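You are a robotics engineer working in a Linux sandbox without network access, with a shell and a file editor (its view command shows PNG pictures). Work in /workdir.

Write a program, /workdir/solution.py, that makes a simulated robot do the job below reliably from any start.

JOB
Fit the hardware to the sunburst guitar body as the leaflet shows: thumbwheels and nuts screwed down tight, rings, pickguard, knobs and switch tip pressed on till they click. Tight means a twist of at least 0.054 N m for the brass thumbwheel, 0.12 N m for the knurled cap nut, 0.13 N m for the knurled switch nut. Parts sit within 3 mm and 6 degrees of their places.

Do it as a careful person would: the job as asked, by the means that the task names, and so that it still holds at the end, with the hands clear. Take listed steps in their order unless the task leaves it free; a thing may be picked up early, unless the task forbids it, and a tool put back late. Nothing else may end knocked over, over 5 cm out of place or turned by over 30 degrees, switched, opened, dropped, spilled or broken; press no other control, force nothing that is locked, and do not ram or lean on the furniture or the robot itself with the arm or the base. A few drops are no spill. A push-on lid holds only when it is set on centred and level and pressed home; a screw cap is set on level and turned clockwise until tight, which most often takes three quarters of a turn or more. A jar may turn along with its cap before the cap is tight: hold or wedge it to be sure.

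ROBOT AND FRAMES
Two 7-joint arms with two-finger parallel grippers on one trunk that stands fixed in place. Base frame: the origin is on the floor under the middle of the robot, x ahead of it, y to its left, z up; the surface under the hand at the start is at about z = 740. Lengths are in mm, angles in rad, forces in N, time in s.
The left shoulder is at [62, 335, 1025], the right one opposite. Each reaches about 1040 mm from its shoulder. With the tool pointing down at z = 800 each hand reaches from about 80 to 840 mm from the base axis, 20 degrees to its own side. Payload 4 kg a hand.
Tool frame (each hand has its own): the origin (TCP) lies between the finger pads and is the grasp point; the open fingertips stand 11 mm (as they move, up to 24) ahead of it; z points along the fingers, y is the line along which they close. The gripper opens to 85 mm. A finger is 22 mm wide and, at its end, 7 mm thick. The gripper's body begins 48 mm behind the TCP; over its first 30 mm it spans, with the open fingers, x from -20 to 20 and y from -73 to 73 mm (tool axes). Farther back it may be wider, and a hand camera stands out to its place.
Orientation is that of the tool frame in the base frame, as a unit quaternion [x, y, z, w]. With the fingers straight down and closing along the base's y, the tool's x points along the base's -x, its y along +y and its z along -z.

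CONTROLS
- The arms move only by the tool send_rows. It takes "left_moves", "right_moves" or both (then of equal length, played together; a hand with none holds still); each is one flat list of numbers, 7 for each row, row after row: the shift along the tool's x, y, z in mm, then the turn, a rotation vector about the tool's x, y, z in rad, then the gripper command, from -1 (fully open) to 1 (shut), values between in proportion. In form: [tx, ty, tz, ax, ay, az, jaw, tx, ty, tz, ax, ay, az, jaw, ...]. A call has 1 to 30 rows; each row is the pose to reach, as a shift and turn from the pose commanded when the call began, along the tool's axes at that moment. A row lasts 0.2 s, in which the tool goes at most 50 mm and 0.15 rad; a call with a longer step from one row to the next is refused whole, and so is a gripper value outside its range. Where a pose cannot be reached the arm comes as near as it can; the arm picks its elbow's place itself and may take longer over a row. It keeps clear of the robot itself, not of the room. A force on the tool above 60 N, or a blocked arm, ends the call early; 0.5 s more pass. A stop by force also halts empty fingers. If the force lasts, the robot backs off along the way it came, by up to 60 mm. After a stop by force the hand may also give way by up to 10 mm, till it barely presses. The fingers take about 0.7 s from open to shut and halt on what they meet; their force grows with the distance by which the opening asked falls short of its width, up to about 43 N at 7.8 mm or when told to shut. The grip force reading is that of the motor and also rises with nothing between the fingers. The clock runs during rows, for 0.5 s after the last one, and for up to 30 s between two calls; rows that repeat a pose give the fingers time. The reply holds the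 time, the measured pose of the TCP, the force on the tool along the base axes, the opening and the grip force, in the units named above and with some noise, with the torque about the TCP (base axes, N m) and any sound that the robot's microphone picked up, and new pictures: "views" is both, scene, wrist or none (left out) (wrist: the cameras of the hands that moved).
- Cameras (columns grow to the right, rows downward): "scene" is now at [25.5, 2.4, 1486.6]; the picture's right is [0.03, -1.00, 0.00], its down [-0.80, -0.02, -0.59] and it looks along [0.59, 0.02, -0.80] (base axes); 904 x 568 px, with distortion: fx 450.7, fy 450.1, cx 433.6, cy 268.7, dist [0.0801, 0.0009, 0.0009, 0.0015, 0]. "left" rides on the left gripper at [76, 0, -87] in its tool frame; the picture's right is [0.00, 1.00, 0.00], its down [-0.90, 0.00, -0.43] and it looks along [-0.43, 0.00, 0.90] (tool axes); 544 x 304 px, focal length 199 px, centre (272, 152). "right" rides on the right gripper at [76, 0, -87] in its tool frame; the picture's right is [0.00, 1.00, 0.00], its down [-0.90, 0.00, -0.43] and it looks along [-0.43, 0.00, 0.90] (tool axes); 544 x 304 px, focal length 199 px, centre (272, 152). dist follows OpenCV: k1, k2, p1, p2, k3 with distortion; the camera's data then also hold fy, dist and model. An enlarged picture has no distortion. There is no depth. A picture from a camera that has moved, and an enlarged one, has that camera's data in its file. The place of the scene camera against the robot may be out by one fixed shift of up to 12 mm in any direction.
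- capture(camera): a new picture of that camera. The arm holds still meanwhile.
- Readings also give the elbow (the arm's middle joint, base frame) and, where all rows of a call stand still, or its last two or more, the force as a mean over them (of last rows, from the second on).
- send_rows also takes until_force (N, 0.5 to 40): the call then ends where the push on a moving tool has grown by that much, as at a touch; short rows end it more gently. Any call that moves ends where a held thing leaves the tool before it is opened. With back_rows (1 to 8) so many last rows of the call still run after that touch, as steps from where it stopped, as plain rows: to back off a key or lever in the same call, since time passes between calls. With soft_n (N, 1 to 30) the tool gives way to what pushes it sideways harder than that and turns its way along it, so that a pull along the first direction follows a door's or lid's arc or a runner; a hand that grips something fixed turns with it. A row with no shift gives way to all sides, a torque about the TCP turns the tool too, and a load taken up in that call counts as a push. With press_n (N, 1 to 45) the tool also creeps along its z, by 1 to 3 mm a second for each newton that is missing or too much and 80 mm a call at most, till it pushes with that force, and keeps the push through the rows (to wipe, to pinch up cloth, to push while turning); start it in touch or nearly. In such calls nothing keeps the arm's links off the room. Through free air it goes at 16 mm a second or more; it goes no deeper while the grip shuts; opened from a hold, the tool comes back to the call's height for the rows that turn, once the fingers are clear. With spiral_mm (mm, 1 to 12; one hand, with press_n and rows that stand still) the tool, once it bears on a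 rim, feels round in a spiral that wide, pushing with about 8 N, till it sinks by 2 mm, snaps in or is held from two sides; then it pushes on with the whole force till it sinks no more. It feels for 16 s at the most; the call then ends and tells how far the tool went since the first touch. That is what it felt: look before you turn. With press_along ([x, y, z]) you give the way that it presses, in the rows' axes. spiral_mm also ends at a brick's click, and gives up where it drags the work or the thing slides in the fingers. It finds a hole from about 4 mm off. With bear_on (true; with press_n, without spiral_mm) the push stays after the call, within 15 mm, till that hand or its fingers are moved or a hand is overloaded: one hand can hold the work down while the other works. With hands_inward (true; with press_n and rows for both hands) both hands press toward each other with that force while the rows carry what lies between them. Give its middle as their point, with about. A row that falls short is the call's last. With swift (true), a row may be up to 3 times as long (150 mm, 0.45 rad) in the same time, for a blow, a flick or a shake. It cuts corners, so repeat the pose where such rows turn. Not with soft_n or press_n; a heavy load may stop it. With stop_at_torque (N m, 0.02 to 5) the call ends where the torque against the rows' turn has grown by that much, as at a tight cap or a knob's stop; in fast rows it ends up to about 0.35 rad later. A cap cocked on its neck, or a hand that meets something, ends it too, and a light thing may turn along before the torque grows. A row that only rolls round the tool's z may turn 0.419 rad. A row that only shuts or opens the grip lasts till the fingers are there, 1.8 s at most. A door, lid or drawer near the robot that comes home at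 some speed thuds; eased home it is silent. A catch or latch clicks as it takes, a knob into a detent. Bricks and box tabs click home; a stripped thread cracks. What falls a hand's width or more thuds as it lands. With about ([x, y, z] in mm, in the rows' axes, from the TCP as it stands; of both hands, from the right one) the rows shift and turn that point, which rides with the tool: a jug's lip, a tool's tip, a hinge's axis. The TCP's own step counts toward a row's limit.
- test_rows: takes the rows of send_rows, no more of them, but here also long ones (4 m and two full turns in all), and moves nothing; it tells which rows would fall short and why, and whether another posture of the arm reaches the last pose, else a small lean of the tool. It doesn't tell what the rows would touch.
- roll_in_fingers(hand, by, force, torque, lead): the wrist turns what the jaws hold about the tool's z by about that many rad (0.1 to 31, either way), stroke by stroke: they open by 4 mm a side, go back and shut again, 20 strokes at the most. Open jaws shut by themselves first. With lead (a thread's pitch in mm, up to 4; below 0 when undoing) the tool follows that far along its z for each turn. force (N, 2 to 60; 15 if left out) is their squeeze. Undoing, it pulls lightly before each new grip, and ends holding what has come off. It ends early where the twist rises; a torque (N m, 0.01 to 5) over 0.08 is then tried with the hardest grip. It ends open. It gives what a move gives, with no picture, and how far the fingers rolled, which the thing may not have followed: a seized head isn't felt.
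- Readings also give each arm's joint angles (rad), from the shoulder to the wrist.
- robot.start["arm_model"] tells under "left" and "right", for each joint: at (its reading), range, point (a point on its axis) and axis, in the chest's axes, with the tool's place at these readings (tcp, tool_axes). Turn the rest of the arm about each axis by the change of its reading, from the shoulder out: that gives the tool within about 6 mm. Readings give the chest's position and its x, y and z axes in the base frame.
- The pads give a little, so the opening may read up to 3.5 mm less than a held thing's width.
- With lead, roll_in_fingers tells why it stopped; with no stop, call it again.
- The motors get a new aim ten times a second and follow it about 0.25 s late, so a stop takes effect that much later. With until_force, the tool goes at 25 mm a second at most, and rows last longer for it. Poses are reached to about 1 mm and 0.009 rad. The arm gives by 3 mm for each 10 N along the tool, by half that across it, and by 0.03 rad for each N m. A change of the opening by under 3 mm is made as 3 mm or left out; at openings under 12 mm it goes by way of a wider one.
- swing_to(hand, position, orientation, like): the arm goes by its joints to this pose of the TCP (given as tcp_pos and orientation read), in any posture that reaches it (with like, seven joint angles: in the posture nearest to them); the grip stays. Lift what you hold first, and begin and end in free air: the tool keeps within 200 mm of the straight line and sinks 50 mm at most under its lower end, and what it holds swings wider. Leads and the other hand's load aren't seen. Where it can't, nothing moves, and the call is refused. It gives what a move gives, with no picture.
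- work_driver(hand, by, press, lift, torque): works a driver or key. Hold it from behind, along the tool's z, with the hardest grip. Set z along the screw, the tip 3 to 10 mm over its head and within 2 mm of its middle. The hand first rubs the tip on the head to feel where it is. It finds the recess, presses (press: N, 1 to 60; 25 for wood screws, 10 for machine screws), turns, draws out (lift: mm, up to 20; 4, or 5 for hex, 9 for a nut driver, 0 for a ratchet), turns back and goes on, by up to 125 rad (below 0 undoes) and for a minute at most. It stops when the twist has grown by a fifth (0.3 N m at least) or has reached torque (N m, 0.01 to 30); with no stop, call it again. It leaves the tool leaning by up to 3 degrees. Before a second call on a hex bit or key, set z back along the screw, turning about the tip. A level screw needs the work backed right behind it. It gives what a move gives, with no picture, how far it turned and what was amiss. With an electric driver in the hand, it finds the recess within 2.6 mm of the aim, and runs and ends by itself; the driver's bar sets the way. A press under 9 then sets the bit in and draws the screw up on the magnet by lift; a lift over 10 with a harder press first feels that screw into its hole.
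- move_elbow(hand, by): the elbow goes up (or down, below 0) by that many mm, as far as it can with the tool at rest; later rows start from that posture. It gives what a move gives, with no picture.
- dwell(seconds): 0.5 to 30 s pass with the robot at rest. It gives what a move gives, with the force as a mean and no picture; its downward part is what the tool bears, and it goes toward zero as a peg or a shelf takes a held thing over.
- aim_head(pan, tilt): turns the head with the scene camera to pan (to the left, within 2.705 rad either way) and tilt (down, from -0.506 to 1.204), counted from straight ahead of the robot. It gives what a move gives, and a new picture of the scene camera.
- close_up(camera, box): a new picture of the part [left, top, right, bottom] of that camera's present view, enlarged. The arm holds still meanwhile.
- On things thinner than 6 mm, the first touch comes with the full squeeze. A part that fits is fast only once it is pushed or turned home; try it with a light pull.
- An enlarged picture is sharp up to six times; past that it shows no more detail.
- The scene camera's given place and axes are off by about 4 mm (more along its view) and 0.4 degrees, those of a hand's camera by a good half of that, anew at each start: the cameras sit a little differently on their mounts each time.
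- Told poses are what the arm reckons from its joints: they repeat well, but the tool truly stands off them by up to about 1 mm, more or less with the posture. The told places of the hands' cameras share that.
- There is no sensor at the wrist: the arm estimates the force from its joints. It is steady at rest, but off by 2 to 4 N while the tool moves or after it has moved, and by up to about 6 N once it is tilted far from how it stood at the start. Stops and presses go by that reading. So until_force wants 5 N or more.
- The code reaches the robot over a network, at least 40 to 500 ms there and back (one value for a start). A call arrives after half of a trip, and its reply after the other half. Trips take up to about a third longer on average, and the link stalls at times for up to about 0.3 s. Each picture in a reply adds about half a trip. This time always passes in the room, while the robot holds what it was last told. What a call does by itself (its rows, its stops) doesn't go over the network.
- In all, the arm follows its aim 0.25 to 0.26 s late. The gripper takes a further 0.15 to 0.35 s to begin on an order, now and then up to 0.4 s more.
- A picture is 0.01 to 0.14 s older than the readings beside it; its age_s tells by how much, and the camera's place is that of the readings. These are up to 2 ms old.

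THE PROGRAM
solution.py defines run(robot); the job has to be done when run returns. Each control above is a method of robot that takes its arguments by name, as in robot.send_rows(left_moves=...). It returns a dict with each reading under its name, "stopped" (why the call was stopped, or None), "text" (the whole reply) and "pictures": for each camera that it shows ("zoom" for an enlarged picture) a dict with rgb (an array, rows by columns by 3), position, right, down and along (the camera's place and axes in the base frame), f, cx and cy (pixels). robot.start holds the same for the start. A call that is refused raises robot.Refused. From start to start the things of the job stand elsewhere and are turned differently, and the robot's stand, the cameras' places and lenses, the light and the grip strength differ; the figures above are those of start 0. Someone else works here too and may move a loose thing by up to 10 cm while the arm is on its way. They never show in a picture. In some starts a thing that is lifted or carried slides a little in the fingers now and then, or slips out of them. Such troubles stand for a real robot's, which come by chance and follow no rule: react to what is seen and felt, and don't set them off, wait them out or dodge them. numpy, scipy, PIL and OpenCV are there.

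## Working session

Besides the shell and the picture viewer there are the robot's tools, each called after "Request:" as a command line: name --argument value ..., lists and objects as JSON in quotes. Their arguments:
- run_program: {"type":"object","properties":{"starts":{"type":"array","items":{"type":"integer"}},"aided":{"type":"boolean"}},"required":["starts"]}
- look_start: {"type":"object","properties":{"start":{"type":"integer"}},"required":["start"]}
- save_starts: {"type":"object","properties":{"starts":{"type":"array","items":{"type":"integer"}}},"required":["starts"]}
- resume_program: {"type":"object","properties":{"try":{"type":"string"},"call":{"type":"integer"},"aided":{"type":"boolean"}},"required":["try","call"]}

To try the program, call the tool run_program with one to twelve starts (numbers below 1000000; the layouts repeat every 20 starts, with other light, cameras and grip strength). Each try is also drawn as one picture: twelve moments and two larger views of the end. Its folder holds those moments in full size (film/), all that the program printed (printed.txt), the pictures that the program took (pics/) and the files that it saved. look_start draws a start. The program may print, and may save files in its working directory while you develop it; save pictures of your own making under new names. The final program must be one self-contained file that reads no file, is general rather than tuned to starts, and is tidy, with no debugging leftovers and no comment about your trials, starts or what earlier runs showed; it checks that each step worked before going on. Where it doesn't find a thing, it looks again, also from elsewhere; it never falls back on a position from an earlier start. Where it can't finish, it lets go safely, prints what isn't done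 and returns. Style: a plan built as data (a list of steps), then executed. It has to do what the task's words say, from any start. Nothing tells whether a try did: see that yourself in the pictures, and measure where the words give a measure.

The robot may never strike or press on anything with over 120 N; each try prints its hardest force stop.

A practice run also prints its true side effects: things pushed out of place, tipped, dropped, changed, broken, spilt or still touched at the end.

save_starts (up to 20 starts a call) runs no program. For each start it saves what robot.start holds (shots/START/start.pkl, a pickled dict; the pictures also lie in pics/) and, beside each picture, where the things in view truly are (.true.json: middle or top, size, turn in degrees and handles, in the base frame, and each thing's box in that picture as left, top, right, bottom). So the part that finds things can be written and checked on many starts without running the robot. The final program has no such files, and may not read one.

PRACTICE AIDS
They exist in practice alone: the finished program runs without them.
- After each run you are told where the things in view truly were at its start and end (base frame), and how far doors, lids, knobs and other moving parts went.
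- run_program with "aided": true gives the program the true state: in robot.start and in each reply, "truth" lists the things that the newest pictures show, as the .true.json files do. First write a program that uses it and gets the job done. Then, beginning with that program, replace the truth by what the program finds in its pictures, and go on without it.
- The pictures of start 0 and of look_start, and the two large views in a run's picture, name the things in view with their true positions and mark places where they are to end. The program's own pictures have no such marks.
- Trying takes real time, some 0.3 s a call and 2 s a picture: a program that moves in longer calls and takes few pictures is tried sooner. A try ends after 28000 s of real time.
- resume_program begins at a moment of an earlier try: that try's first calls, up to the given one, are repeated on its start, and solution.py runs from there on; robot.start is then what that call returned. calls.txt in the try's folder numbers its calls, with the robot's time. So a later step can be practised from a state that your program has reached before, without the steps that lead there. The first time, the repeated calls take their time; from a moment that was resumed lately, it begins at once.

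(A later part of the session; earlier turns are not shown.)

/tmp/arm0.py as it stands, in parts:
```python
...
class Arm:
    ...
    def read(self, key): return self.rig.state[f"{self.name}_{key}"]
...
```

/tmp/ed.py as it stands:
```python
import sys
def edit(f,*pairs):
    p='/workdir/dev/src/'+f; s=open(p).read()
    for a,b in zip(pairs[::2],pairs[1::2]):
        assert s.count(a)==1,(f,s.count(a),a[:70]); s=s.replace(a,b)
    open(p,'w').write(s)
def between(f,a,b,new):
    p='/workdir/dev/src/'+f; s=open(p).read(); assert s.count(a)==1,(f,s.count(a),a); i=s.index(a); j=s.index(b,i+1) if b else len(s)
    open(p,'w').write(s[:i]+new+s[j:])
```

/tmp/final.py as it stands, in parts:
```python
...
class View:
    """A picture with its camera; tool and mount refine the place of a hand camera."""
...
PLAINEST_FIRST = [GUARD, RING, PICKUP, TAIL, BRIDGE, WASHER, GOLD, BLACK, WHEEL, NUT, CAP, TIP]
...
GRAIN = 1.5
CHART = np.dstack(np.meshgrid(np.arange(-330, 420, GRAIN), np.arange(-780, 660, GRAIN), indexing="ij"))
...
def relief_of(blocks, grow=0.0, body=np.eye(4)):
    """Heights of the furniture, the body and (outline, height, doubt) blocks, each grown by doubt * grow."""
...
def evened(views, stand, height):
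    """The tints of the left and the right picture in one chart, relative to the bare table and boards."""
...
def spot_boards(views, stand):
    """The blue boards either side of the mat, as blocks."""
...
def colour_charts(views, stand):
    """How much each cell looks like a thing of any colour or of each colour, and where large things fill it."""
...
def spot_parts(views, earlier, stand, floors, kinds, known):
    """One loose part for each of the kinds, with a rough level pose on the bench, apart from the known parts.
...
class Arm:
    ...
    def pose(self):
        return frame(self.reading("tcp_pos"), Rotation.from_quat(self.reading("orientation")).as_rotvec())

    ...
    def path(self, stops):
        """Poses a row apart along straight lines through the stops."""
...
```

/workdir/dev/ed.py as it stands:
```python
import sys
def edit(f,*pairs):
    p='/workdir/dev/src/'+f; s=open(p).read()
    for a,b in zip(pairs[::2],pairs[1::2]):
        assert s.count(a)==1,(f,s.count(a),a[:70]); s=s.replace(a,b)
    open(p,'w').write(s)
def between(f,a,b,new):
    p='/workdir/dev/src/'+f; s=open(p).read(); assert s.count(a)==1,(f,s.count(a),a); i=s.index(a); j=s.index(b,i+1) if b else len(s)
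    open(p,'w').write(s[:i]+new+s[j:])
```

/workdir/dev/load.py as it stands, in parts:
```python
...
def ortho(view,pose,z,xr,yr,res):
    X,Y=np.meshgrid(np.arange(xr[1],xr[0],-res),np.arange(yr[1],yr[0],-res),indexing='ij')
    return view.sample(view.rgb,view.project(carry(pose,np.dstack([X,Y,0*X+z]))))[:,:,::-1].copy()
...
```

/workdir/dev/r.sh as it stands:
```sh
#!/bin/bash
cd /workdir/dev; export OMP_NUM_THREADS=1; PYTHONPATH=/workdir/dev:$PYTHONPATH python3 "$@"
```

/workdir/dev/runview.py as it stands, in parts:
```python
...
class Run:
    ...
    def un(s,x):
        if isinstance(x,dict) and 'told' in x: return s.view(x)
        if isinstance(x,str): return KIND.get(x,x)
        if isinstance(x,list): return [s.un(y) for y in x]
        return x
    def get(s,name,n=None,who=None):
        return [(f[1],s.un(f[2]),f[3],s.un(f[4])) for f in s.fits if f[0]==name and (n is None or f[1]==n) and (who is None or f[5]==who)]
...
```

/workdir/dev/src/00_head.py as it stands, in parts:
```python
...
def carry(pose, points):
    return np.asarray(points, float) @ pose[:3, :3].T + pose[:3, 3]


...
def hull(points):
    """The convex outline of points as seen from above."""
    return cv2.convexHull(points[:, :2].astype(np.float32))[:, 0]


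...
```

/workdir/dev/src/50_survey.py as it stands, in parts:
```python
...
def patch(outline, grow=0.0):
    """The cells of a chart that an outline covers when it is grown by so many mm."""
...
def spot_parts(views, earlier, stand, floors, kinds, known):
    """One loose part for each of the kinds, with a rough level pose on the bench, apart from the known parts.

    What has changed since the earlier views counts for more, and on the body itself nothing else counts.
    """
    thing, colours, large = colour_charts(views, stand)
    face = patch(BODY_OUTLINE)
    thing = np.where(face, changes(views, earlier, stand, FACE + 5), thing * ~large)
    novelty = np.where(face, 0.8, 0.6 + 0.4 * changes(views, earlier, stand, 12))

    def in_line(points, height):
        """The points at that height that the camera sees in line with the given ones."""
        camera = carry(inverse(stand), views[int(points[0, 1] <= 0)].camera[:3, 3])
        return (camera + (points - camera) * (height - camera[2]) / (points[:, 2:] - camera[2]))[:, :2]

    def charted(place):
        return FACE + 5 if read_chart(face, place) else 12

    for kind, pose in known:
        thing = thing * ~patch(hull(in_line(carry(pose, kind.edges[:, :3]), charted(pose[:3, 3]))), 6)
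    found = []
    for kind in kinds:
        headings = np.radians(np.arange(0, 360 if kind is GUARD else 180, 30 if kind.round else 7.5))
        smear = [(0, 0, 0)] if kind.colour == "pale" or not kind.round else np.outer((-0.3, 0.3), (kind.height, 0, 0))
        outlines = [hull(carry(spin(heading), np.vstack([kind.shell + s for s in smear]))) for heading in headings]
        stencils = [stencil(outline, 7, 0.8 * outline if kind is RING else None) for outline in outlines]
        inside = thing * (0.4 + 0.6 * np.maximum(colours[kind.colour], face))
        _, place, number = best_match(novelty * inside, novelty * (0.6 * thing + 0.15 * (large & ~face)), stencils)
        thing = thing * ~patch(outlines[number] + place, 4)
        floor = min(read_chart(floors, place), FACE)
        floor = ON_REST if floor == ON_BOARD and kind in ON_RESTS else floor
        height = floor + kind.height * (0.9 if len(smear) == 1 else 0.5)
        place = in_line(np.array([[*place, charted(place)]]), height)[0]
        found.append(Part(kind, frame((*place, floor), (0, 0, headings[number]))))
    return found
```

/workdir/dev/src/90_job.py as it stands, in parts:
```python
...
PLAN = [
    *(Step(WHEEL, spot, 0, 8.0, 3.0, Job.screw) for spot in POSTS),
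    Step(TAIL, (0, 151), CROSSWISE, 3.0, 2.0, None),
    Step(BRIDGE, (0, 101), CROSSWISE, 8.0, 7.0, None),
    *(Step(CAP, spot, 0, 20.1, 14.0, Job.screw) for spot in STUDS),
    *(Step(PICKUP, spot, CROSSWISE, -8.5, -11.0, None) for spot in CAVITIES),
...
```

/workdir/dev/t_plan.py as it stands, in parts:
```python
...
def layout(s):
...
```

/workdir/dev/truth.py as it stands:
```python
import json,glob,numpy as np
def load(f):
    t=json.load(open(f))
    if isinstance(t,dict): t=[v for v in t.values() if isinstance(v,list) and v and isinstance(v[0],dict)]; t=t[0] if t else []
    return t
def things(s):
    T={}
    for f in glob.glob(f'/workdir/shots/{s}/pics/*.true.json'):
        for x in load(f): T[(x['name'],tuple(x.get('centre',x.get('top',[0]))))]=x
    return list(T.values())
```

View /tmp/a.png

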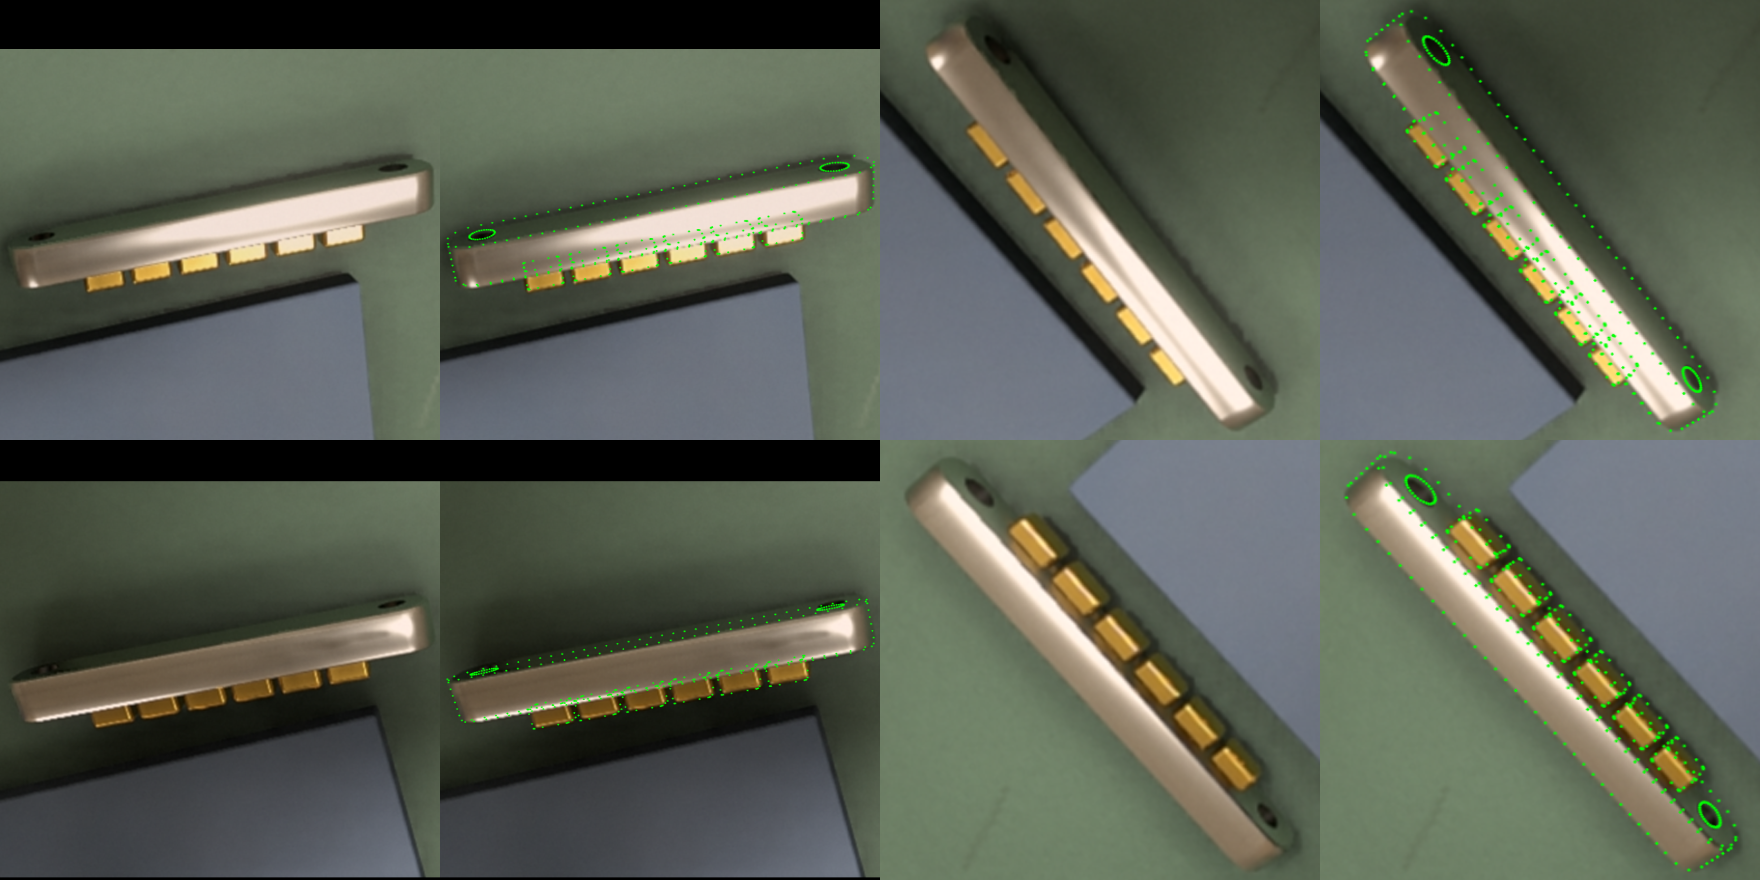

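```bash
cd /workdir/runs; grep -A6 "plan .* w 5/" */log.txt | cut -c1-190 | head -40; echo; grep -A5 "plan .*w 13/.*pitch 9[0-9]" 02[35]*/log.txt | cut -c1-170 | head -40; sed -n '/^\[501 /,/^\[521 /p' 026_start32/log.txt | cut -c1-200
```

```text
019_start17/log.txt:[198 563s]    plan direct right cost 0.89 w 5/4 tips [ 0.  -0.   9.7] pitch 0 pick tilt 0 8s
019_start17/log.txt-[201 576s]    pick shift [ 0.01 -0.05  0.06] turn [0.  0.  0.1] sup 0.77
019_start17/log.txt-[207 589s]     r  [ 649.8 -161.9  882.9] F [-0.7, 0.7, 2.2] w 0.00 el 1294 ['stop 7 : the held thing left the tool; the commanded pose is']
019_start17/log.txt-[207 589s] !! TROUBLE the bridge slipped from the fingers
019_start17/log.txt-[212 595s]    spot_parts bridg[  3 -76] 5s
019_start17/log.txt-[217 610s]    locate bridge [ 664.4 -230.7  785. ] t0 off [ 9. -6.  0.] sup 0.74 8s
019_start17/log.txt-[217 610s]    plan direct right cost 0.13 w 13/4 tips [ 0.  -0.   2.3] pitch 0 pick tilt 0 2s
--
019_start19/log.txt:[178 524s]    plan direct left cost 0.87 w 5/4 tips [ 0.  -0.   9.7] pitch 0 pick tilt 0 10s
019_start19/log.txt-[182 543s]    pick shift [ 0.11  0.64 -0.01] turn [-0.  0.  0.] sup 0.82
019_start19/log.txt-[191 559s]    insert shift [-0.14  0.54 -0.02] turn [-0. -0. -0.] sup 0.77
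019_start19/log.txt-[192 559s]    refit_held d [ 0.03 -0.5   0.  ] turn [-0.  -0.   0.1] sup 0.69 0s
019_start19/log.txt-[197 570s]     l until7 [552.6 101.8 826.2] F [-1.4, 1.7, 0.0] w 5.90 el 1305 
019_start19/log.txt-[204 580s]    inspect shift [ 0.42  0.71 -0.86] turn [-0.   0.1  0. ] sup 0.78
019_start19/log.txt-[204 580s] STEP cap nut (-41, 151) real 1093
--
023_start17/log.txt:[308 587s]    plan direct right cost 0.93 w 5/4 tips [ 0.  -0.   9.2] pitch 0 pick tilt 0 3s
023_start17/log.txt-[311 594s]    pick shift [-0.19 -0.33  0.02] turn [-0.  0.  0.] sup 0.77
023_start17/log.txt-[317 608s] !! TROUBLE DEV drop near [-15.  57. 162.]
023_start17/log.txt-[325 620s]    follow_body shift [-0.03 -0.09  0.04] turn [ 0.  0. -0.] sup 0.67
023_start17/log.txt-[328 625s]    spot_parts bridg[-33  68] 1s
023_start17/log.txt-[332 633s]    locate bridge [633.9 -86.4 785.3] t0 off [14. -5.  0.] sup 0.69 3s
023_start17/log.txt-[332 633s]    plan direct right cost 0.19 w 13/4 tips [ 0.  -0.   1.8] pitch 0 pick tilt 0 0s
--
025_start17/log.txt:[121 241s]    plan direct right cost 0.95 w 5/4 tips [ 0.  -0.   9.2] pitch 0 pick tilt 0 5s
025_start17/log.txt-[124 249s]    pick shift [-0.16  0.55  0.04] turn [0.  0.  0.1] sup 0.76
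025_start17/log.txt-[133 264s]    sight_seat shift [-2.09 -0.57  0.12] turn [-0.  -0.   0.3] sup 0.67
025_start17/log.txt-[134 264s]    refit_held d [ 0.05 -0.14  0.  ] turn [-0.   0.  -0.1] sup 0.66 1s
025_start17/log.txt-[139 275s]     r until7 [651.5 -49.  827.6] F [0.7, 1.0, 1.8] w 5.90 el 1237 
025_start17/log.txt-[141 278s] RESULT ok bridge 3 47
025_start17/log.txt-[141 278s] STEP gold knob (-98, 65) real 487
--
026_start32/log.txt:[521 1653s]    plan direct right cost 0.95 w 5/4 tips [  0.  -10.    9.2] pitch 0 pick tilt 0 2s
026_start32/log.txt-[524 1679s]    pick shift [-0.12  0.31 -0.01] turn [-0.   0.   0.1] sup 0.48
026_start32/log.txt-[526 1684s]     r until8 [ 445.5 -285.5  780.4] F [0.6, -1.5, 2.4] w 13.90 el 1367 ['stop 12 : the force on the tool changed by as much as was as']
026_start32/log.txt-[526 1684s] !! TROUBLE the fingers met something over the bridge
026_start32/log.txt-[529 1690s] !! TROUBLE the bridge could not be fitted
026_start32/log.txt-[529 1690s] END left 14 real 3072
--
026_start33/log.txt:[180 534s]    plan direct left cost 0.94 w 5/4 tips [ 0.  -0.   9.2] pitch 0 pick tilt 0 4s

023_start7/log.txt:[58 151s]    plan RELAY [-105.7 -162.8   40. ] t50 right cost 3.94 w 13/4 tips [  0.1 -19.9   6.6] pitch 90 pick tilt 20 32s
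023_start7/log.txt-[63 196s]    pick shift [ 2.96  0.98 -0.54] turn [-0.1 -0.2 -0.2] sup 0.71
023_start7/log.txt-[69 208s] !! TROUBLE send_rows was refused: row 17 steps farther than a row can; nothing moved
023_start7/log.txt-[72 212s]    refit_held d [ 0.14 -3.13  0.  ] turn [-0.  0.  0.] sup 0.62 1s
023_start7/log.txt-[73 215s]     r  [628.1 135.5 828.3] F [0.7, -1.4, -0.7] w 0.00 el 1201 ['stop 6 : the held thing left the tool; the commanded pose is']
023_start7/log.txt-[73 215s] !! TROUBLE the bridge slipped from the fingers
--
023_start7/log.txt:[91 258s]    plan RELAY [-107.8 -159.2   43.6] t58 right cost 3.96 w 13/4 tips [-2.4  4.4  6.6] pitch 90 pick tilt 33 33s
023_start7/log.txt-[96 303s]    pick shift [ 2.97  0.73 -0.27] turn [-0.2 -0.1  0.2] sup 0.65
023_start7/log.txt-[102 316s] !! TROUBLE send_rows was refused: row 8 steps farther than a row can; nothing moved
023_start7/log.txt-[105 319s]    refit_held d [-0.08  2.77  0.  ] turn [ 0.1  0.  -0.4] sup 0.61 0s
023_start7/log.txt-[107 326s]     r until6 [640.8 132.  816.9] F [0.8, -1.3, 0.5] w 13.60 el 1251 ['stop 12 : the force on the tool changed by as much as was as']
023_start7/log.txt-[114 342s]    follow_body shift [-0.28  0.28 -0.25] turn [ 0.  -0.   0.1] sup 0.75
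--
023_start7/log.txt:[122 359s]    plan RELAY [-107.8 -159.2   43.6] t58 right cost 3.90 w 13/4 tips [-2.4  4.4  6.6] pitch 90 pick tilt 30 59s
023_start7/log.txt-[126 400s]    pick shift [ 3.03  0.98 -0.69] turn [ 0.2  0.2 -0.3] sup 0.72
023_start7/log.txt-[132 413s] !! TROUBLE send_rows was refused: row 13 steps farther than a row can; nothing moved
023_start7/log.txt-[135 416s]    refit_held d [ 0.29 -3.26  0.  ] turn [-0.1  0.1 -0.4] sup 0.67 1s
023_start7/log.txt-[137 423s]     r until6 [642.5 137.2 816.1] F [0.5, -1.7, 0.5] w 13.60 el 1208 ['stop 14 : the force on the tool changed by as much as was as']
023_start7/log.txt-[144 439s]    follow_body shift [ 0.09  0.11 -0.12] turn [-0.  0. -0.] sup 0.73
--
023_start7/log.txt:[152 456s]    plan RELAY [-107.8 -159.2   43.6] t58 right cost 3.90 w 13/4 tips [-2.4  4.4  6.6] pitch 90 pick tilt 31 41s
023_start7/log.txt-[157 500s]    pick shift [ 2.33  0.5  -0.79] turn [ 0.4  0.2 -0.3] sup 0.73
023_start7/log.txt-[163 513s] !! TROUBLE send_rows was refused: row 12 steps farther than a row can; nothing moved
023_start7/log.txt-[166 517s]    refit_held d [ 0.12 -3.11 -0.05] turn [-0.8  0.  -0.1] sup 0.65 0s
023_start7/log.txt-[168 524s]     r until6 [642.5 138.2 815.8] F [1.0, -0.5, -0.2] w 13.60 el 1199 ['stop 14 : the force on the tool changed by as much as was as']
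023_start7/log.txt-[171 533s] !! TROUBLE the bridge could not be fitted
--
025_start11/log.txt:[96 225s]    plan RELAY [ -90.9 -370.5   40.7] t42 right cost 3.63 w 13/4 tips [  0.3 -14.6   6.6] pitch 90 pick tilt 20 41s
025_start11/log.txt-[100 263s]    pick shift [-2.8   1.7  -0.45] turn [-0.2  0.1  0.1] sup 0.67
025_start11/log.txt-[107 278s]    refit_held d [ 0.06 -2.76 -1.02] turn [-0.2  0.   0.5] sup 0.68 1s
025_start11/log.txt-[116 294s]    locate bridge [ 367.1 -362.1  747.6] t8 off [-7.  8. -0.] sup 0.65 4s
025_start11/log.txt-[116 294s]    plan direct right cost 0.44 w 13/4 tips [ 0.  -0.   1.8] pitch 0 pick tilt 2 1s
025_start11/log.txt-[119 301s]    pick shift [ 0.38 -0.22 -0.09] turn [-0.1  0.  -0.2] sup 0.69
--
025_start16/log.txt:[65 163s]    plan RELAY [-63.  306.1  48.6] t58 right cost 4.31 w 13/4 tips [-2.4 15.6  6.6] pitch 90 pick tilt 34 82s
025_start16/log.txt-[68 197s]    pick shift [-0.2   0.54 -0.27] turn [0.2 0.  0. ] sup 0.54
025_start16/log.txt-[76 216s]    refit_held d [0.03 0.15 0.98] turn [-1.  -0.1 -0. ] sup 0.70 1s
025_start16/log.txt-[85 232s]    locate bridge [498.8 213.3 749.6] t39 off [ 13. -13.   0.] sup 0.33 3s
025_start16/log.txt-[89 240s]    locate bridge [496.5 213.6 754.6] t89 off [ 13. -13.   0.] sup 0.58 21s
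[501 1613s]    pick shift [ 0.69 -2.2   0.21] turn [ 0.2 -0.   0. ] sup 0.78
[508 1628s]    refit_held d [0.04 0.05 1.9 ] turn [-0.3 -0.  -0.4] sup 0.65 0s
[517 1644s]    locate bridge [ 455.9 -285.3  740. ] t0 off [ 2. 15. -3.] sup 0.40 3s
[521 1653s]    locate bridge [ 456.  -285.5  739.4] t0 off [ 1.  7. -4.] sup 0.38 21s
```

```bash
cd /workdir/runs; awk '/STEP pickup \(0, 46/{on=1} /STEP pickup ring/{on=0} on' 026_start21/log.txt | grep -v "spot_parts pickg" | head -70 | cut -c1-215
```

```text
[345 948s] STEP pickup (0, 46.9) real 1580
[353 960s]    locate pickup [485.7 268.8 748.2] t0 off [-4. -2.  0.] sup 0.63 3s
[353 960s]    plan direct left cost 0.10 w 38/4 tips [ 0.  -0.  10.8] pitch 0 pick tilt 0 1s
[356 967s]    pick shift [-0.72  0.84  0.02] turn [ 0.   0.  -0.1] sup 0.72
[362 980s]     l  [531.4 118.9 840.4] F [-0.3, -0.6, -1.5] w 0.00 el 1325 ['stop 4 : the held thing left the tool; the commanded pose is']
[362 980s] !! TROUBLE the pickup slipped from the fingers
[369 991s]    follow_body shift [ 0.22 -0.72 -0.35] turn [-0.   0.   0.3] sup 0.77
[372 995s]    spot_parts picku[-88 344] 5s
[377 1006s]    locate pickup [510.8 192.8 748.5] t0 off [-4. -1.  0.] sup 0.70 2s
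[377 1006s] !! TROUBLE no way to take hold of the pickup
[384 1046s]    follow_body shift [-0.09  0.19 -0.43] turn [-0.  0. -0.] sup 0.78
[388 1051s]    locate pickup [487.8 151.1 748.4] t0 off [-3. -1.  0.] sup 0.63 2s
[388 1051s]    plan RELAY [-139.5 -171.     6. ] t0 right cost 2.35 w 38/4 tips [-0.  20.9 11.9] pitch 45 pick tilt 45 29s
[391 1082s]    pick shift [ 0.16  0.11 -0.14] turn [ 0.2 -0.  -0.1] sup 0.68
[399 1101s]    refit_held d [ 0.09 -2.16 -8.78] turn [ 6.7 -0.6  0.1] sup 0.69 0s
[410 1126s]    locate pickup [ 463.3 -325.7  742.9] t0 off [-0. -5. -0.] sup 0.70 5s
[410 1126s]    plan direct right cost 0.03 w 38/4 tips [ 0.  -0.  10.8] pitch 0 pick tilt 0 0s
[412 1136s]     r  [ 462.5 -308.5  837.3] F [0.2, 0.5, 1.2] w 47.30 el 1008 ['right hand OOR: row 7 (row 7: joint 6, 7 at its end (1 is at the shoulder); short by 3.0 mm and 0.07 rad)']
[412 1136s] !! TROUBLE the right arm fell short
[415 1141s]     r  [ 392.5 -483.2 1015.9] F [1.4, 1.2, -0.6] w 55.10 el 1186 ['right hand OOR: row 6 (row 6: joint 6, 7 at its end (1 is at the shoulder); short by 10.0 mm and 0.017 rad)']
[415 1141s] !! TROUBLE the right arm fell short
[418 1144s]     r  [ 390.1 -489.5 1021. ] F [0.6, 1.0, -0.7] w 63.20 el 1191 ['right hand OOR: row 1 (row 1: joint 6, 7 at its end (1 is at the shoulder); short by 17.0 mm and 0.035 rad)']
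[418 1144s] !! TROUBLE the right arm fell short
[421 1147s]     r  [ 385.9 -497.5 1027.6] F [-0.7, -0.3, -1.4] w 71.30 el 1196 ['right hand OOR: row 1 (row 1: joint 6, 7 at its end (1 is at the shoulder); short by 11.0 mm and 0.017 rad)']
[421 1147s] !! TROUBLE the right arm fell short
[423 1150s]     r  [ 459.3 -317.7  962.9] F [-1.1, -2.5, -0.2] w 85.30 el 1131 ['right hand OOR: row 6 (row 6: joint 6, 7 at its end (1 is at the shoulder); short by 31.0 mm and 0.052 rad)']
[423 1150s] !! TROUBLE the right arm fell short
[426 1154s]     r  [ 386.7 -495.8 1037.3] F [-0.6, -0.7, -0.1] w 85.30 el 1207 ['right hand OOR: row 6 (row 6: joint 6, 7 at its end (1 is at the shoulder); short by 28.0 mm and 0.087 rad)']
[426 1154s] !! TROUBLE the right arm fell short
[429 1157s]     r  [ 383.  -503.9 1041.1] F [1.3, -1.2, 0.6] w 85.30 el 1211 ['right hand OOR: row 1 (row 1: joint 6, 7 at its end (1 is at the shoulder); short by 19.0 mm and 0.052 rad)']
[429 1157s] !! TROUBLE the right arm fell short
[432 1159s]     r  [ 380.1 -512.3 1044.7] F [0.2, -1.0, -1.3] w 85.30 el 1215 ['right hand OOR: row 1 (row 1: joint 6, 7 at its end (1 is at the shoulder); short by 9.0 mm and 0.035 rad)']
[433 1159s] !! TROUBLE swing_to was refused: it found no way there; nothing moved
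[434 1162s]     r  [ 462.9 -307.6  962.8] F [-0.3, -2.0, 0.1] w 85.30 el 1133 ['right hand OOR: row 6 (row 6: joint 6, 7 at its end (1 is at the shoulder); short by 12.0 mm and 0.017 rad)']
[434 1162s] !! TROUBLE the right arm fell short
[437 1166s]     r  [ 384.9 -502.2 1042.7] F [1.0, 0.0, -1.6] w 85.30 el 1212 ['right hand OOR: row 6 (row 6: joint 6, 7 at its end (1 is at the shoulder); short by 20.0 mm and 0.052 rad)']
[437 1166s] !! TROUBLE the right arm fell short
[440 1169s]     r  [ 381.6 -511.2 1044.3] F [1.0, 0.6, -0.1] w 85.30 el 1215 ['right hand OOR: row 1 (row 1: joint 6, 7 at its end (1 is at the shoulder); short by 10.0 mm and 0.035 rad)']
[441 1169s] !! TROUBLE swing_to was refused: it found no way there; nothing moved
[445 1173s] !! TROUBLE swing_to was refused: it found no way there; nothing moved
[446 1175s]     r  [ 463.6 -314.1  966. ] F [-1.6, -2.8, 0.2] w 85.30 el 1136 ['right hand OOR: row 7 (row 7: joint 6, 7 at its end (1 is at the shoulder); short by 31.0 mm and 0.052 rad)']
[446 1175s] !! TROUBLE the right arm fell short
[449 1179s]     r  [ 389.  -496.9 1039.6] F [0.9, 1.0, -1.4] w 85.30 el 1210 ['right hand OOR: row 6 (row 6: joint 6, 7 at its end (1 is at the shoulder); short by 28.0 mm and 0.07 rad)']
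[449 1179s] !! TROUBLE the right arm fell short
[452 1182s]     r  [ 381.3 -512.4 1045.3] F [0.6, 0.3, -1.5] w 85.30 el 1216 ['right hand OOR: row 1 (row 1: joint 6, 7 at its end (1 is at the shoulder); short by 9.0 mm and 0.035 rad)']
[453 1182s] !! TROUBLE swing_to was refused: it found no way there; nothing moved
[456 1185s]     r  [ 379.8 -515.5 1046.9] F [-0.6, -0.5, -1.3] w 85.30 el 1218 ['right hand OOR: row 1 (row 1: joint 6, 7 at its end (1 is at the shoulder); short by 6.0 mm and 0.017 rad)']
[461 1203s]    follow_body shift [ 0.45 -0.21 -0.34] turn [-0. -0. -0.] sup 0.76
[465 1208s]    locate pickup [511.2 192.2 748.3] t0 off [ 0. -1. -0.] sup 0.64 3s
[465 1208s]    plan direct right cost 0.07 w 38/4 tips [ 0.  -0.  10.8] pitch 0 pick tilt 0 0s
[468 1213s]    pick shift [ 0.4  -0.08 -0.28] turn [-0.3 -0.   0. ] sup 0.72
[477 1229s]    sight_seat shift [ 0.03 -0.06 -0.26] turn [ 0. -0. -0.] sup 0.83
[478 1229s]    refit_held d [ 0.16  0.39 -0.  ] turn [0.1 0.1 0.1] sup 0.69 0s
[483 1238s]     r until7 [ 599.7 -104.7  809.6] F [0.7, -0.7, 0.3] w 38.00 el 1281 
[490 1246s]    inspect shift [-0.89 -0.12 -0.29] turn [-0.3 -0.1  0.1] sup 0.78
[490 1246s] STEP pickup (0, -46.9) real 2040
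[494 1250s]    locate pickup [ 462.9 -325.5  742.5] t0 off [-0.  0. -0.] sup 0.72 6s
[494 1250s]    plan direct right cost 0.03 w 38/4 tips [ 0.  -0.  10.8] pitch 0 pick tilt 0 0s
[497 1260s]    pick shift [ 0.46  0.19 -0.38] turn [-0.3 -0.   0. ] sup 0.78
[506 1277s]    sight_seat shift [-0.06 -0.02 -0.37] turn [ 0.  0. -0.] sup 0.86
[507 1277s]    refit_held d [ 0.04  0.09 -0.  ] turn [ 0.1  0.1 -0.1] sup 0.75 0s
[512 1286s]     r until7 [ 601.3 -198.7  809.2] F [0.3, -1.2, -0.6] w 38.00 el 1300 
[519 1294s]    inspect shift [ 0.37 -0.47 -0.02] turn [-0.4 -0.2  0.3] sup 0.76
```

```bash
cd /workdir/dev; cat t_scene.py | head -50; cat > v4.py <<'EOF'
from runview import *
R=Run('026_start27')
n,a,k,r=R.get('spot_parts',6)[0]; views,earlier,stand=a[0],a[1],np.array(a[2])
thing,colours,large=colour_charts(views,stand); tint=evened(views,stand,12)
o=ortho(views[1],stand,12,(-230,60),(-560,-200),0.5)
def cut(c):
    i=((np.array([-230,60])-CHART[0,0,0])/GRAIN).astype(int); j=((np.array([-560,-200])-CHART[0,0,1])/GRAIN).astype(int)
    return cv2.resize(np.clip(c[i[0]:i[1],j[0]:j[1]][::-1,::-1]*255,0,255).astype(np.uint8),o.shape[1::-1],interpolation=cv2.INTER_NEAREST)
cv2.imwrite('/tmp/a.png',np.hstack([o,np.dstack([cut(large*0.5),cut(thing),cut(colours['pale'])])]))
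i,j=((np.array([-167,-385])-CHART[0,0])/GRAIN).astype(int)
for c in range(3): print(tint[i-6:i+7:2,j-6:j+7:2,c])
EOF
rm -f /tmp/a.png; ./r.sh v4.py
```

```text
from load import *
from truth import things
import time
from t_parts import KN
KN=dict(KN); KN['amber switch tip']=TIP
ORDER=[k for k in(GUARD,RING,PICKUP,TAIL,BRIDGE,WASHER,GOLD,BLACK,WHEEL,NUT,CAP,TIP) for _ in range(k.count)]
def undist(p):
    K=np.array([[p['f'],0,p['cx']-.5],[0,p['fy'],p['cy']-.5],[0,0,1]]); K2=K.copy(); K2[1,1]=p['f']
    q=dict(p); q['rgb']=cv2.undistort(p['rgb'],K,np.array(p['dist']),None,K2); return q
def report(s,found,T,body):
    bad=[]; E=[]
    for k,p in zip(ORDER,found):
        c=[t for t in T if KN.get(t['name']) is k]
        if not c: continue
        w=carry(body,p[:3,3]); d=min(np.linalg.norm(w[:2]-t['centre'][:2]) for t in c)
        if d>14:
            near=min(T,key=lambda t:np.linalg.norm(w[:2]-np.array(t.get('centre',[0,0]))[:2])); bad.append('%s@%s%s'%(k.name,np.round(p[:2,3]).astype(int),'='+near['name'][-10:] if np.linalg.norm(w[:2]-near['centre'][:2])<16 else ''))
        else: E.append(d)
    print(s,'max err %.0f'%max(E),bad)
def draw(views,stand,found):
    thing,col,large=colour_charts(views,stand); o=[v.sample(v.rgb,v.project(carry(stand,np.dstack([CHART,12+0*thing])))) for v in views]
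    im=np.where((CHART[...,1]>0)[...,None],o[0],o[1])[:,:,::-1].copy(); im[large]//=2
    for k,p in zip(ORDER,found):
        c=((k.footprint(p)-CHART[0,0])/GRAIN)[:,::-1]; cv2.polylines(im,[c.astype(np.int32)],True,(0,0,255))
    im=im[::-1,::-1].copy()
    for k,p in zip(ORDER,found):
        if k.round: c=(CHART[-1,-1]-p[:2,3])/GRAIN; cv2.putText(im,k.name.split()[-1][:3] if k is not CAP else 'cap',(int(c[1])+8,int(c[0])),0,.35,(0,255,255))
    return im[40:440,50:900]
if __name__=='__main__':
  ims=[]
  for s in map(int,sys.argv[1].split(',')):
    T=things(s); w=[t for t in T if t['name']=='switch washer'][0]; body=frame(np.array(w['centre'])-[2,-276,16])
    p=undist(pickle.load(open(f'/workdir/shots/{s}/start.pkl','rb'))['pictures']['scene']); v=View(p); t0=time.time()
    b=spot_body(v); e=b[:3,3]-body[:3,3]
    st,sup=search(BODY_EDGES,[v],[moved(b,r*UP)@spin(t) for r in(-12,0,12) for t in(-.03,0,.03)],lattice(30,1.5),1.5,[3,3,6,.007,.007,.01],keep=3)
    print('body',e,turn_of(b)[2].round(2),st[:3,3]-body[:3,3],round(sup,2),end=' ')
    if np.linalg.norm(st[:2,3]-b[:2,3])>22 or sup<.4: st=b
    found=spot_parts([v,v],[v,v],st,ORDER,[]); report(s,found,T,body); ims.append((str(s),draw([v,v],st,found)))
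  print(time.time()-t0); sheet(ims,'/tmp/s.png',2,1)
[[-0.02 -0.02 -0.03 -0.02 -0.01 -0.05 -0.05]
 [-0.01 -0.02  0.14  0.16  0.14  0.12 -0.01]
 [-0.02  0.05  0.12  0.12  0.12  0.12  0.11]
 [-0.02  0.06  0.12  0.12  0.12  0.12  0.17]
 [-0.04  0.07  0.12  0.12  0.12  0.12  0.12]
 [-0.02  0.02  0.11  0.12  0.12  0.13  0.01]
 [ 0.03  0.02  0.04  0.06  0.03  0.03  0.04]]
[[-0.12 -0.12 -0.12 -0.18 -0.18 -0.19 -0.19]
 [-0.12 -0.12 -0.13 -0.06 -0.03 -0.04 -0.17]
 [-0.11 -0.15 -0.02 -0.   -0.   -0.01 -0.14]
 [-0.11 -0.1  -0.   -0.   -0.   -0.01 -0.14]
 [-0.12 -0.09 -0.01 -0.01 -0.   -0.   -0.12]
 [-0.1  -0.1  -0.02 -0.01  0.   -0.03 -0.09]
 [ 0.09  0.07  0.06  0.05  0.09  0.08  0.08]]
[[ 0.05  0.02  0.   -0.27 -0.29 -0.27 -0.33]
 [ 0.04 -0.    0.07  0.1   0.4   0.42 -0.26]
 [ 0.02 -0.02  0.47  0.47  0.47  0.47 -0.06]
 [-0.03  0.01  0.47  0.47  0.47  0.47 -0.02]
 [-0.16 -0.08  0.47  0.47  0.47  0.47 -0.02]
 [-0.35 -0.44  0.28  0.47  0.46 -0.12 -0.49]
 [-0.74 -0.85 -0.9  -0.93 -0.9  -0.81 -0.76]]
```

View /tmp/a.png

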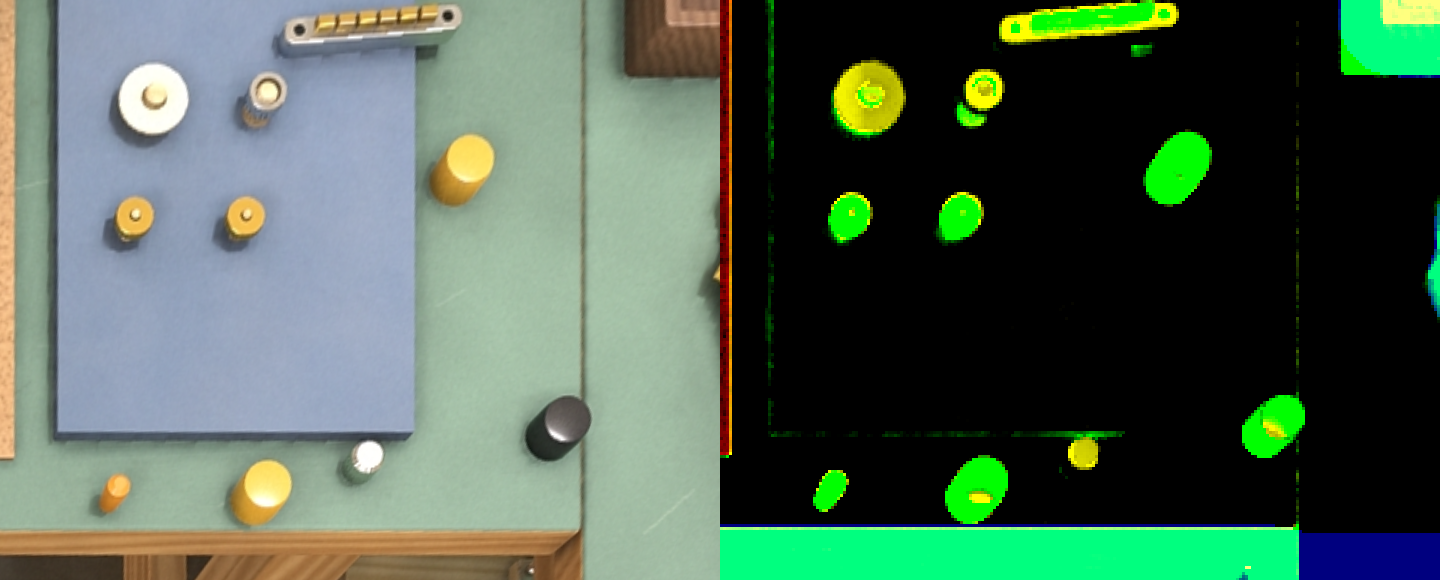

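```bash
cd /workdir/dev; cat truth.py; cat > t_spot.py <<'EOF'
from runview import *
from t_plan import layout
import time
CACHE='/workdir/dev/spotset.pkl'
if not os.path.exists(CACHE):
    out=[]
    for d in sorted(glob.glob('/workdir/runs/0[12][0-9]_start*')):
        name=d.split('/')[-1]
        if int(name[:3])<22: continue
        try:
            R=Run(name); f=[f for f in R.fits if f[0]=='spot_parts'][0]; a=R.un(f[2])
        except Exception as e: continue
        out.append((name,[{k:v for k,v in V.__dict__.items() if k!='smooth'} for V in a[0]],np.array(a[2]),np.array(a[3],np.float16)))
    pickle.dump(out,open(CACHE,'wb'))
def cases():
    for name,vs,stand,floors in pickle.load(open(CACHE,'rb')):
        views=[]
        for v in vs: V=View.__new__(View); V.__dict__.update(v); views.append(V)
        yield name,views,stand,floors.astype('f4'),[p for p,_ in layout(int(name.split('start')[1])%20)[1]]
KINDS=sorted([s.kind for s in PLAN],key=PLAINEST_FIRST.index)
if __name__=='__main__':
    bad=0; t0=time.time()
    for name,views,stand,floors,T in list(cases())[int(sys.argv[1])::int(sys.argv[2])]:
        found=spot_parts(views,views,stand,floors,KINDS,[]); msg=[]
        for p in found:
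            c=[np.linalg.norm((p.pose-t.pose)[:2,3]) for t in T if t.kind is p.kind]
            near=min(T,key=lambda t:np.linalg.norm((p.pose-t.pose)[:2,3])); dn=np.linalg.norm((p.pose-near.pose)[:2,3])
            if (c and min(c)>14) or (not c and dn<16): msg.append('%s@%s(%s %.0f)'%(p.kind.name,p.pose[:2,3].round(),near.kind.name,dn))
        bad+=len(msg)
        if msg: print(name,msg,flush=True)
    print('bad',bad,time.time()-t0)
EOF
./r.sh -c "import t_spot; print(len(list(t_spot.cases())))"; (./r.sh t_spot.py 0 2 > /tmp/o0.txt &  ./r.sh t_spot.py 1 2 > /tmp/o1.txt; wait); cat /tmp/o0.txt /tmp/o1.txt
```

```text
import json,glob,numpy as np
def load(f):
    t=json.load(open(f))
    if isinstance(t,dict): t=[v for v in t.values() if isinstance(v,list) and v and isinstance(v[0],dict)]; t=t[0] if t else []
    return t
def things(s):
    T={}
    for f in glob.glob(f'/workdir/shots/{s}/pics/*.true.json'):
        for x in load(f): T[(x['name'],tuple(x.get('centre',x.get('top',[0]))))]=x
    return list(T.values())Traceback (most recent call last):
  File "<string>", line 1, in <module>
    import t_spot; print(len(list(t_spot.cases())))
    ^^^^^^^^^^^^^
  File "/workdir/dev/t_spot.py", line 13, in <module>
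    out.append((name,[{k:v for k,v in V.__dict__.items() if k!='smooth'} for V in a[0]],np.array(a[2]),np.array(a[3],np.float16)))
                                                                                                       ~~~~~~~~^^^^^^^^^^^^^^^^^
TypeError: float() argument must be a string or a real number, not 'Kind'
Traceback (most recent call last):
  File "/workdir/dev/t_spot.py", line 13, in <module>
    out.append((name,[{k:v for k,v in V.__dict__.items() if k!='smooth'} for V in a[0]],np.array(a[2]),np.array(a[3],np.float16)))
                                                                                                       ~~~~~~~~^^^^^^^^^^^^^^^^^
TypeError: float() argument must be a string or a real number, not 'Kind'
Traceback (most recent call last):
  File "/workdir/dev/t_spot.py", line 13, in <module>
    out.append((name,[{k:v for k,v in V.__dict__.items() if k!='smooth'} for V in a[0]],np.array(a[2]),np.array(a[3],np.float16)))
                                                                                                       ~~~~~~~~^^^^^^^^^^^^^^^^^
TypeError: float() argument must be a string or a real number, not 'Kind'
```

```bash
cd /workdir/dev; python3 - <<'EOF'
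p='t_spot.py'; s=open(p).read()
s=s.replace("np.array(a[3],np.float16)))","relief_of(spot_boards(a[0],np.array(a[2]))).astype('f2')))").replace("if int(name[:3])<22","if int(name[:3])<19")
open(p,'w').write(s)
EOF
./r.sh -c "import t_spot; print(len(list(t_spot.cases())))"; (./r.sh t_spot.py 0 2 > /tmp/o0.txt &  ./r.sh t_spot.py 1 2 > /tmp/o1.txt; wait); cat /tmp/o0.txt /tmp/o1.txt
```

```text
53
019_start17 ['pickup ring@[ 10. 275.](pickup ring 14)', 'cap nut@[ 180. -305.](cap nut 18)']
020_start12 ['gold knob@[ -54. -319.](thumbwheel 2)', 'thumbwheel@[-185.  -99.](gold knob 8)']
022_start14 ['black knob@[   7. -330.](switch nut 0)', 'switch nut@[  99. -385.](cap nut 3)', 'cap nut@[-190. -228.](black knob 5)']
023_start14 ['black knob@[   7. -330.](switch nut 0)', 'switch nut@[  99. -385.](cap nut 3)', 'cap nut@[-190. -228.](black knob 5)']
025_start12 ['gold knob@[ -54. -319.](thumbwheel 2)', 'thumbwheel@[-185.  -99.](gold knob 8)']
026_start32 ['pickup@[-59. 502.](pickup 16)', 'gold knob@[ -53. -318.](thumbwheel 2)', 'thumbwheel@[-185.  -99.](gold knob 8)']
bad 15 181.01847958564758
023_start12 ['gold knob@[ -54. -319.](thumbwheel 2)', 'thumbwheel@[-185.  -99.](gold knob 8)']
023_start15 ['pickguard@[130. 418.](pickguard 46)']
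023_start17 ['pickup ring@[ 10. 275.](pickup ring 14)', 'cap nut@[ 180. -305.](cap nut 18)']
025_start14 ['black knob@[   7. -330.](switch nut 0)', 'switch nut@[  99. -387.](cap nut 2)', 'cap nut@[-190. -228.](black knob 5)']
025_start17 ['pickup ring@[ 10. 275.](pickup ring 14)', 'cap nut@[ 180. -305.](cap nut 18)']
026_start27 ['cap nut@[-190.  487.](pickup 29)']
bad 11 165.48478817939758
```

```bash
cd /workdir/dev; cp -r src src_026; cat > e3.py <<'EOF'
from ed import *
edit('50_survey.py',
'''    """One loose part for each of the kinds, with a rough level pose on the bench, apart from the known parts.

    What has changed since the earlier views counts for more, and on the body itself nothing else counts.
''','''    """One loose part for each of the kinds, with a rough level pose on the bench.

    Known holds (part, share) pairs: what shows at such a part's place counts by that share only.
    What has changed since the earlier views counts for more, and on the body itself nothing else counts.
''',
'''    for kind, pose in known:
        thing = thing * ~patch(hull(in_line(carry(pose, kind.edges[:, :3]), charted(pose[:3, 3]))), 6)
    found = []
''','''    clutter, found = 0.35 * thing + 0.15 * (large & ~face), []
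    for (kind, pose), share in known:
        thing[patch(hull(in_line(carry(pose, kind.edges[:, :3]), charted(pose[:3, 3]))), 6)] *= share
''',
"novelty * (0.6 * thing + 0.15 * (large & ~face)), stencils)","novelty * (0.25 * thing + clutter), stencils)")
EOF
python3 e3.py; (./r.sh t_spot.py 0 2 > /tmp/o0.txt &  ./r.sh t_spot.py 1 2 > /tmp/o1.txt; wait); cat /tmp/o0.txt /tmp/o1.txt
```

```text
019_start17 ['pickup ring@[ 10. 275.](pickup ring 14)', 'cap nut@[ 180. -305.](cap nut 18)']
020_start12 ['gold knob@[ -54. -319.](thumbwheel 2)', 'thumbwheel@[-185.  -99.](gold knob 8)']
022_start14 ['black knob@[   7. -330.](switch nut 0)', 'switch nut@[  99. -385.](cap nut 3)', 'cap nut@[-190. -228.](black knob 5)']
023_start14 ['black knob@[   7. -330.](switch nut 0)', 'switch nut@[  99. -385.](cap nut 3)', 'cap nut@[-190. -228.](black knob 5)']
025_start12 ['gold knob@[ -54. -319.](thumbwheel 2)', 'thumbwheel@[-185.  -99.](gold knob 8)']
026_start32 ['pickup@[-59. 502.](pickup 16)', 'gold knob@[ -53. -318.](thumbwheel 2)', 'thumbwheel@[-185.  -99.](gold knob 8)']
bad 15 169.75779056549072
023_start12 ['gold knob@[ -54. -319.](thumbwheel 2)', 'thumbwheel@[-185.  -99.](gold knob 8)']
023_start15 ['pickguard@[130. 418.](pickguard 46)']
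023_start17 ['pickup ring@[ 10. 275.](pickup ring 14)', 'cap nut@[ 180. -305.](cap nut 18)']
025_start14 ['black knob@[   6. -330.](switch nut 1)', 'switch nut@[  99. -387.](cap nut 2)', 'cap nut@[-190. -228.](black knob 5)']
025_start17 ['pickup ring@[ 10. 275.](pickup ring 14)', 'cap nut@[ 180. -305.](cap nut 18)']
026_start27 ['cap nut@[-190.  487.](pickup 29)']
bad 11 169.21447253227234
```

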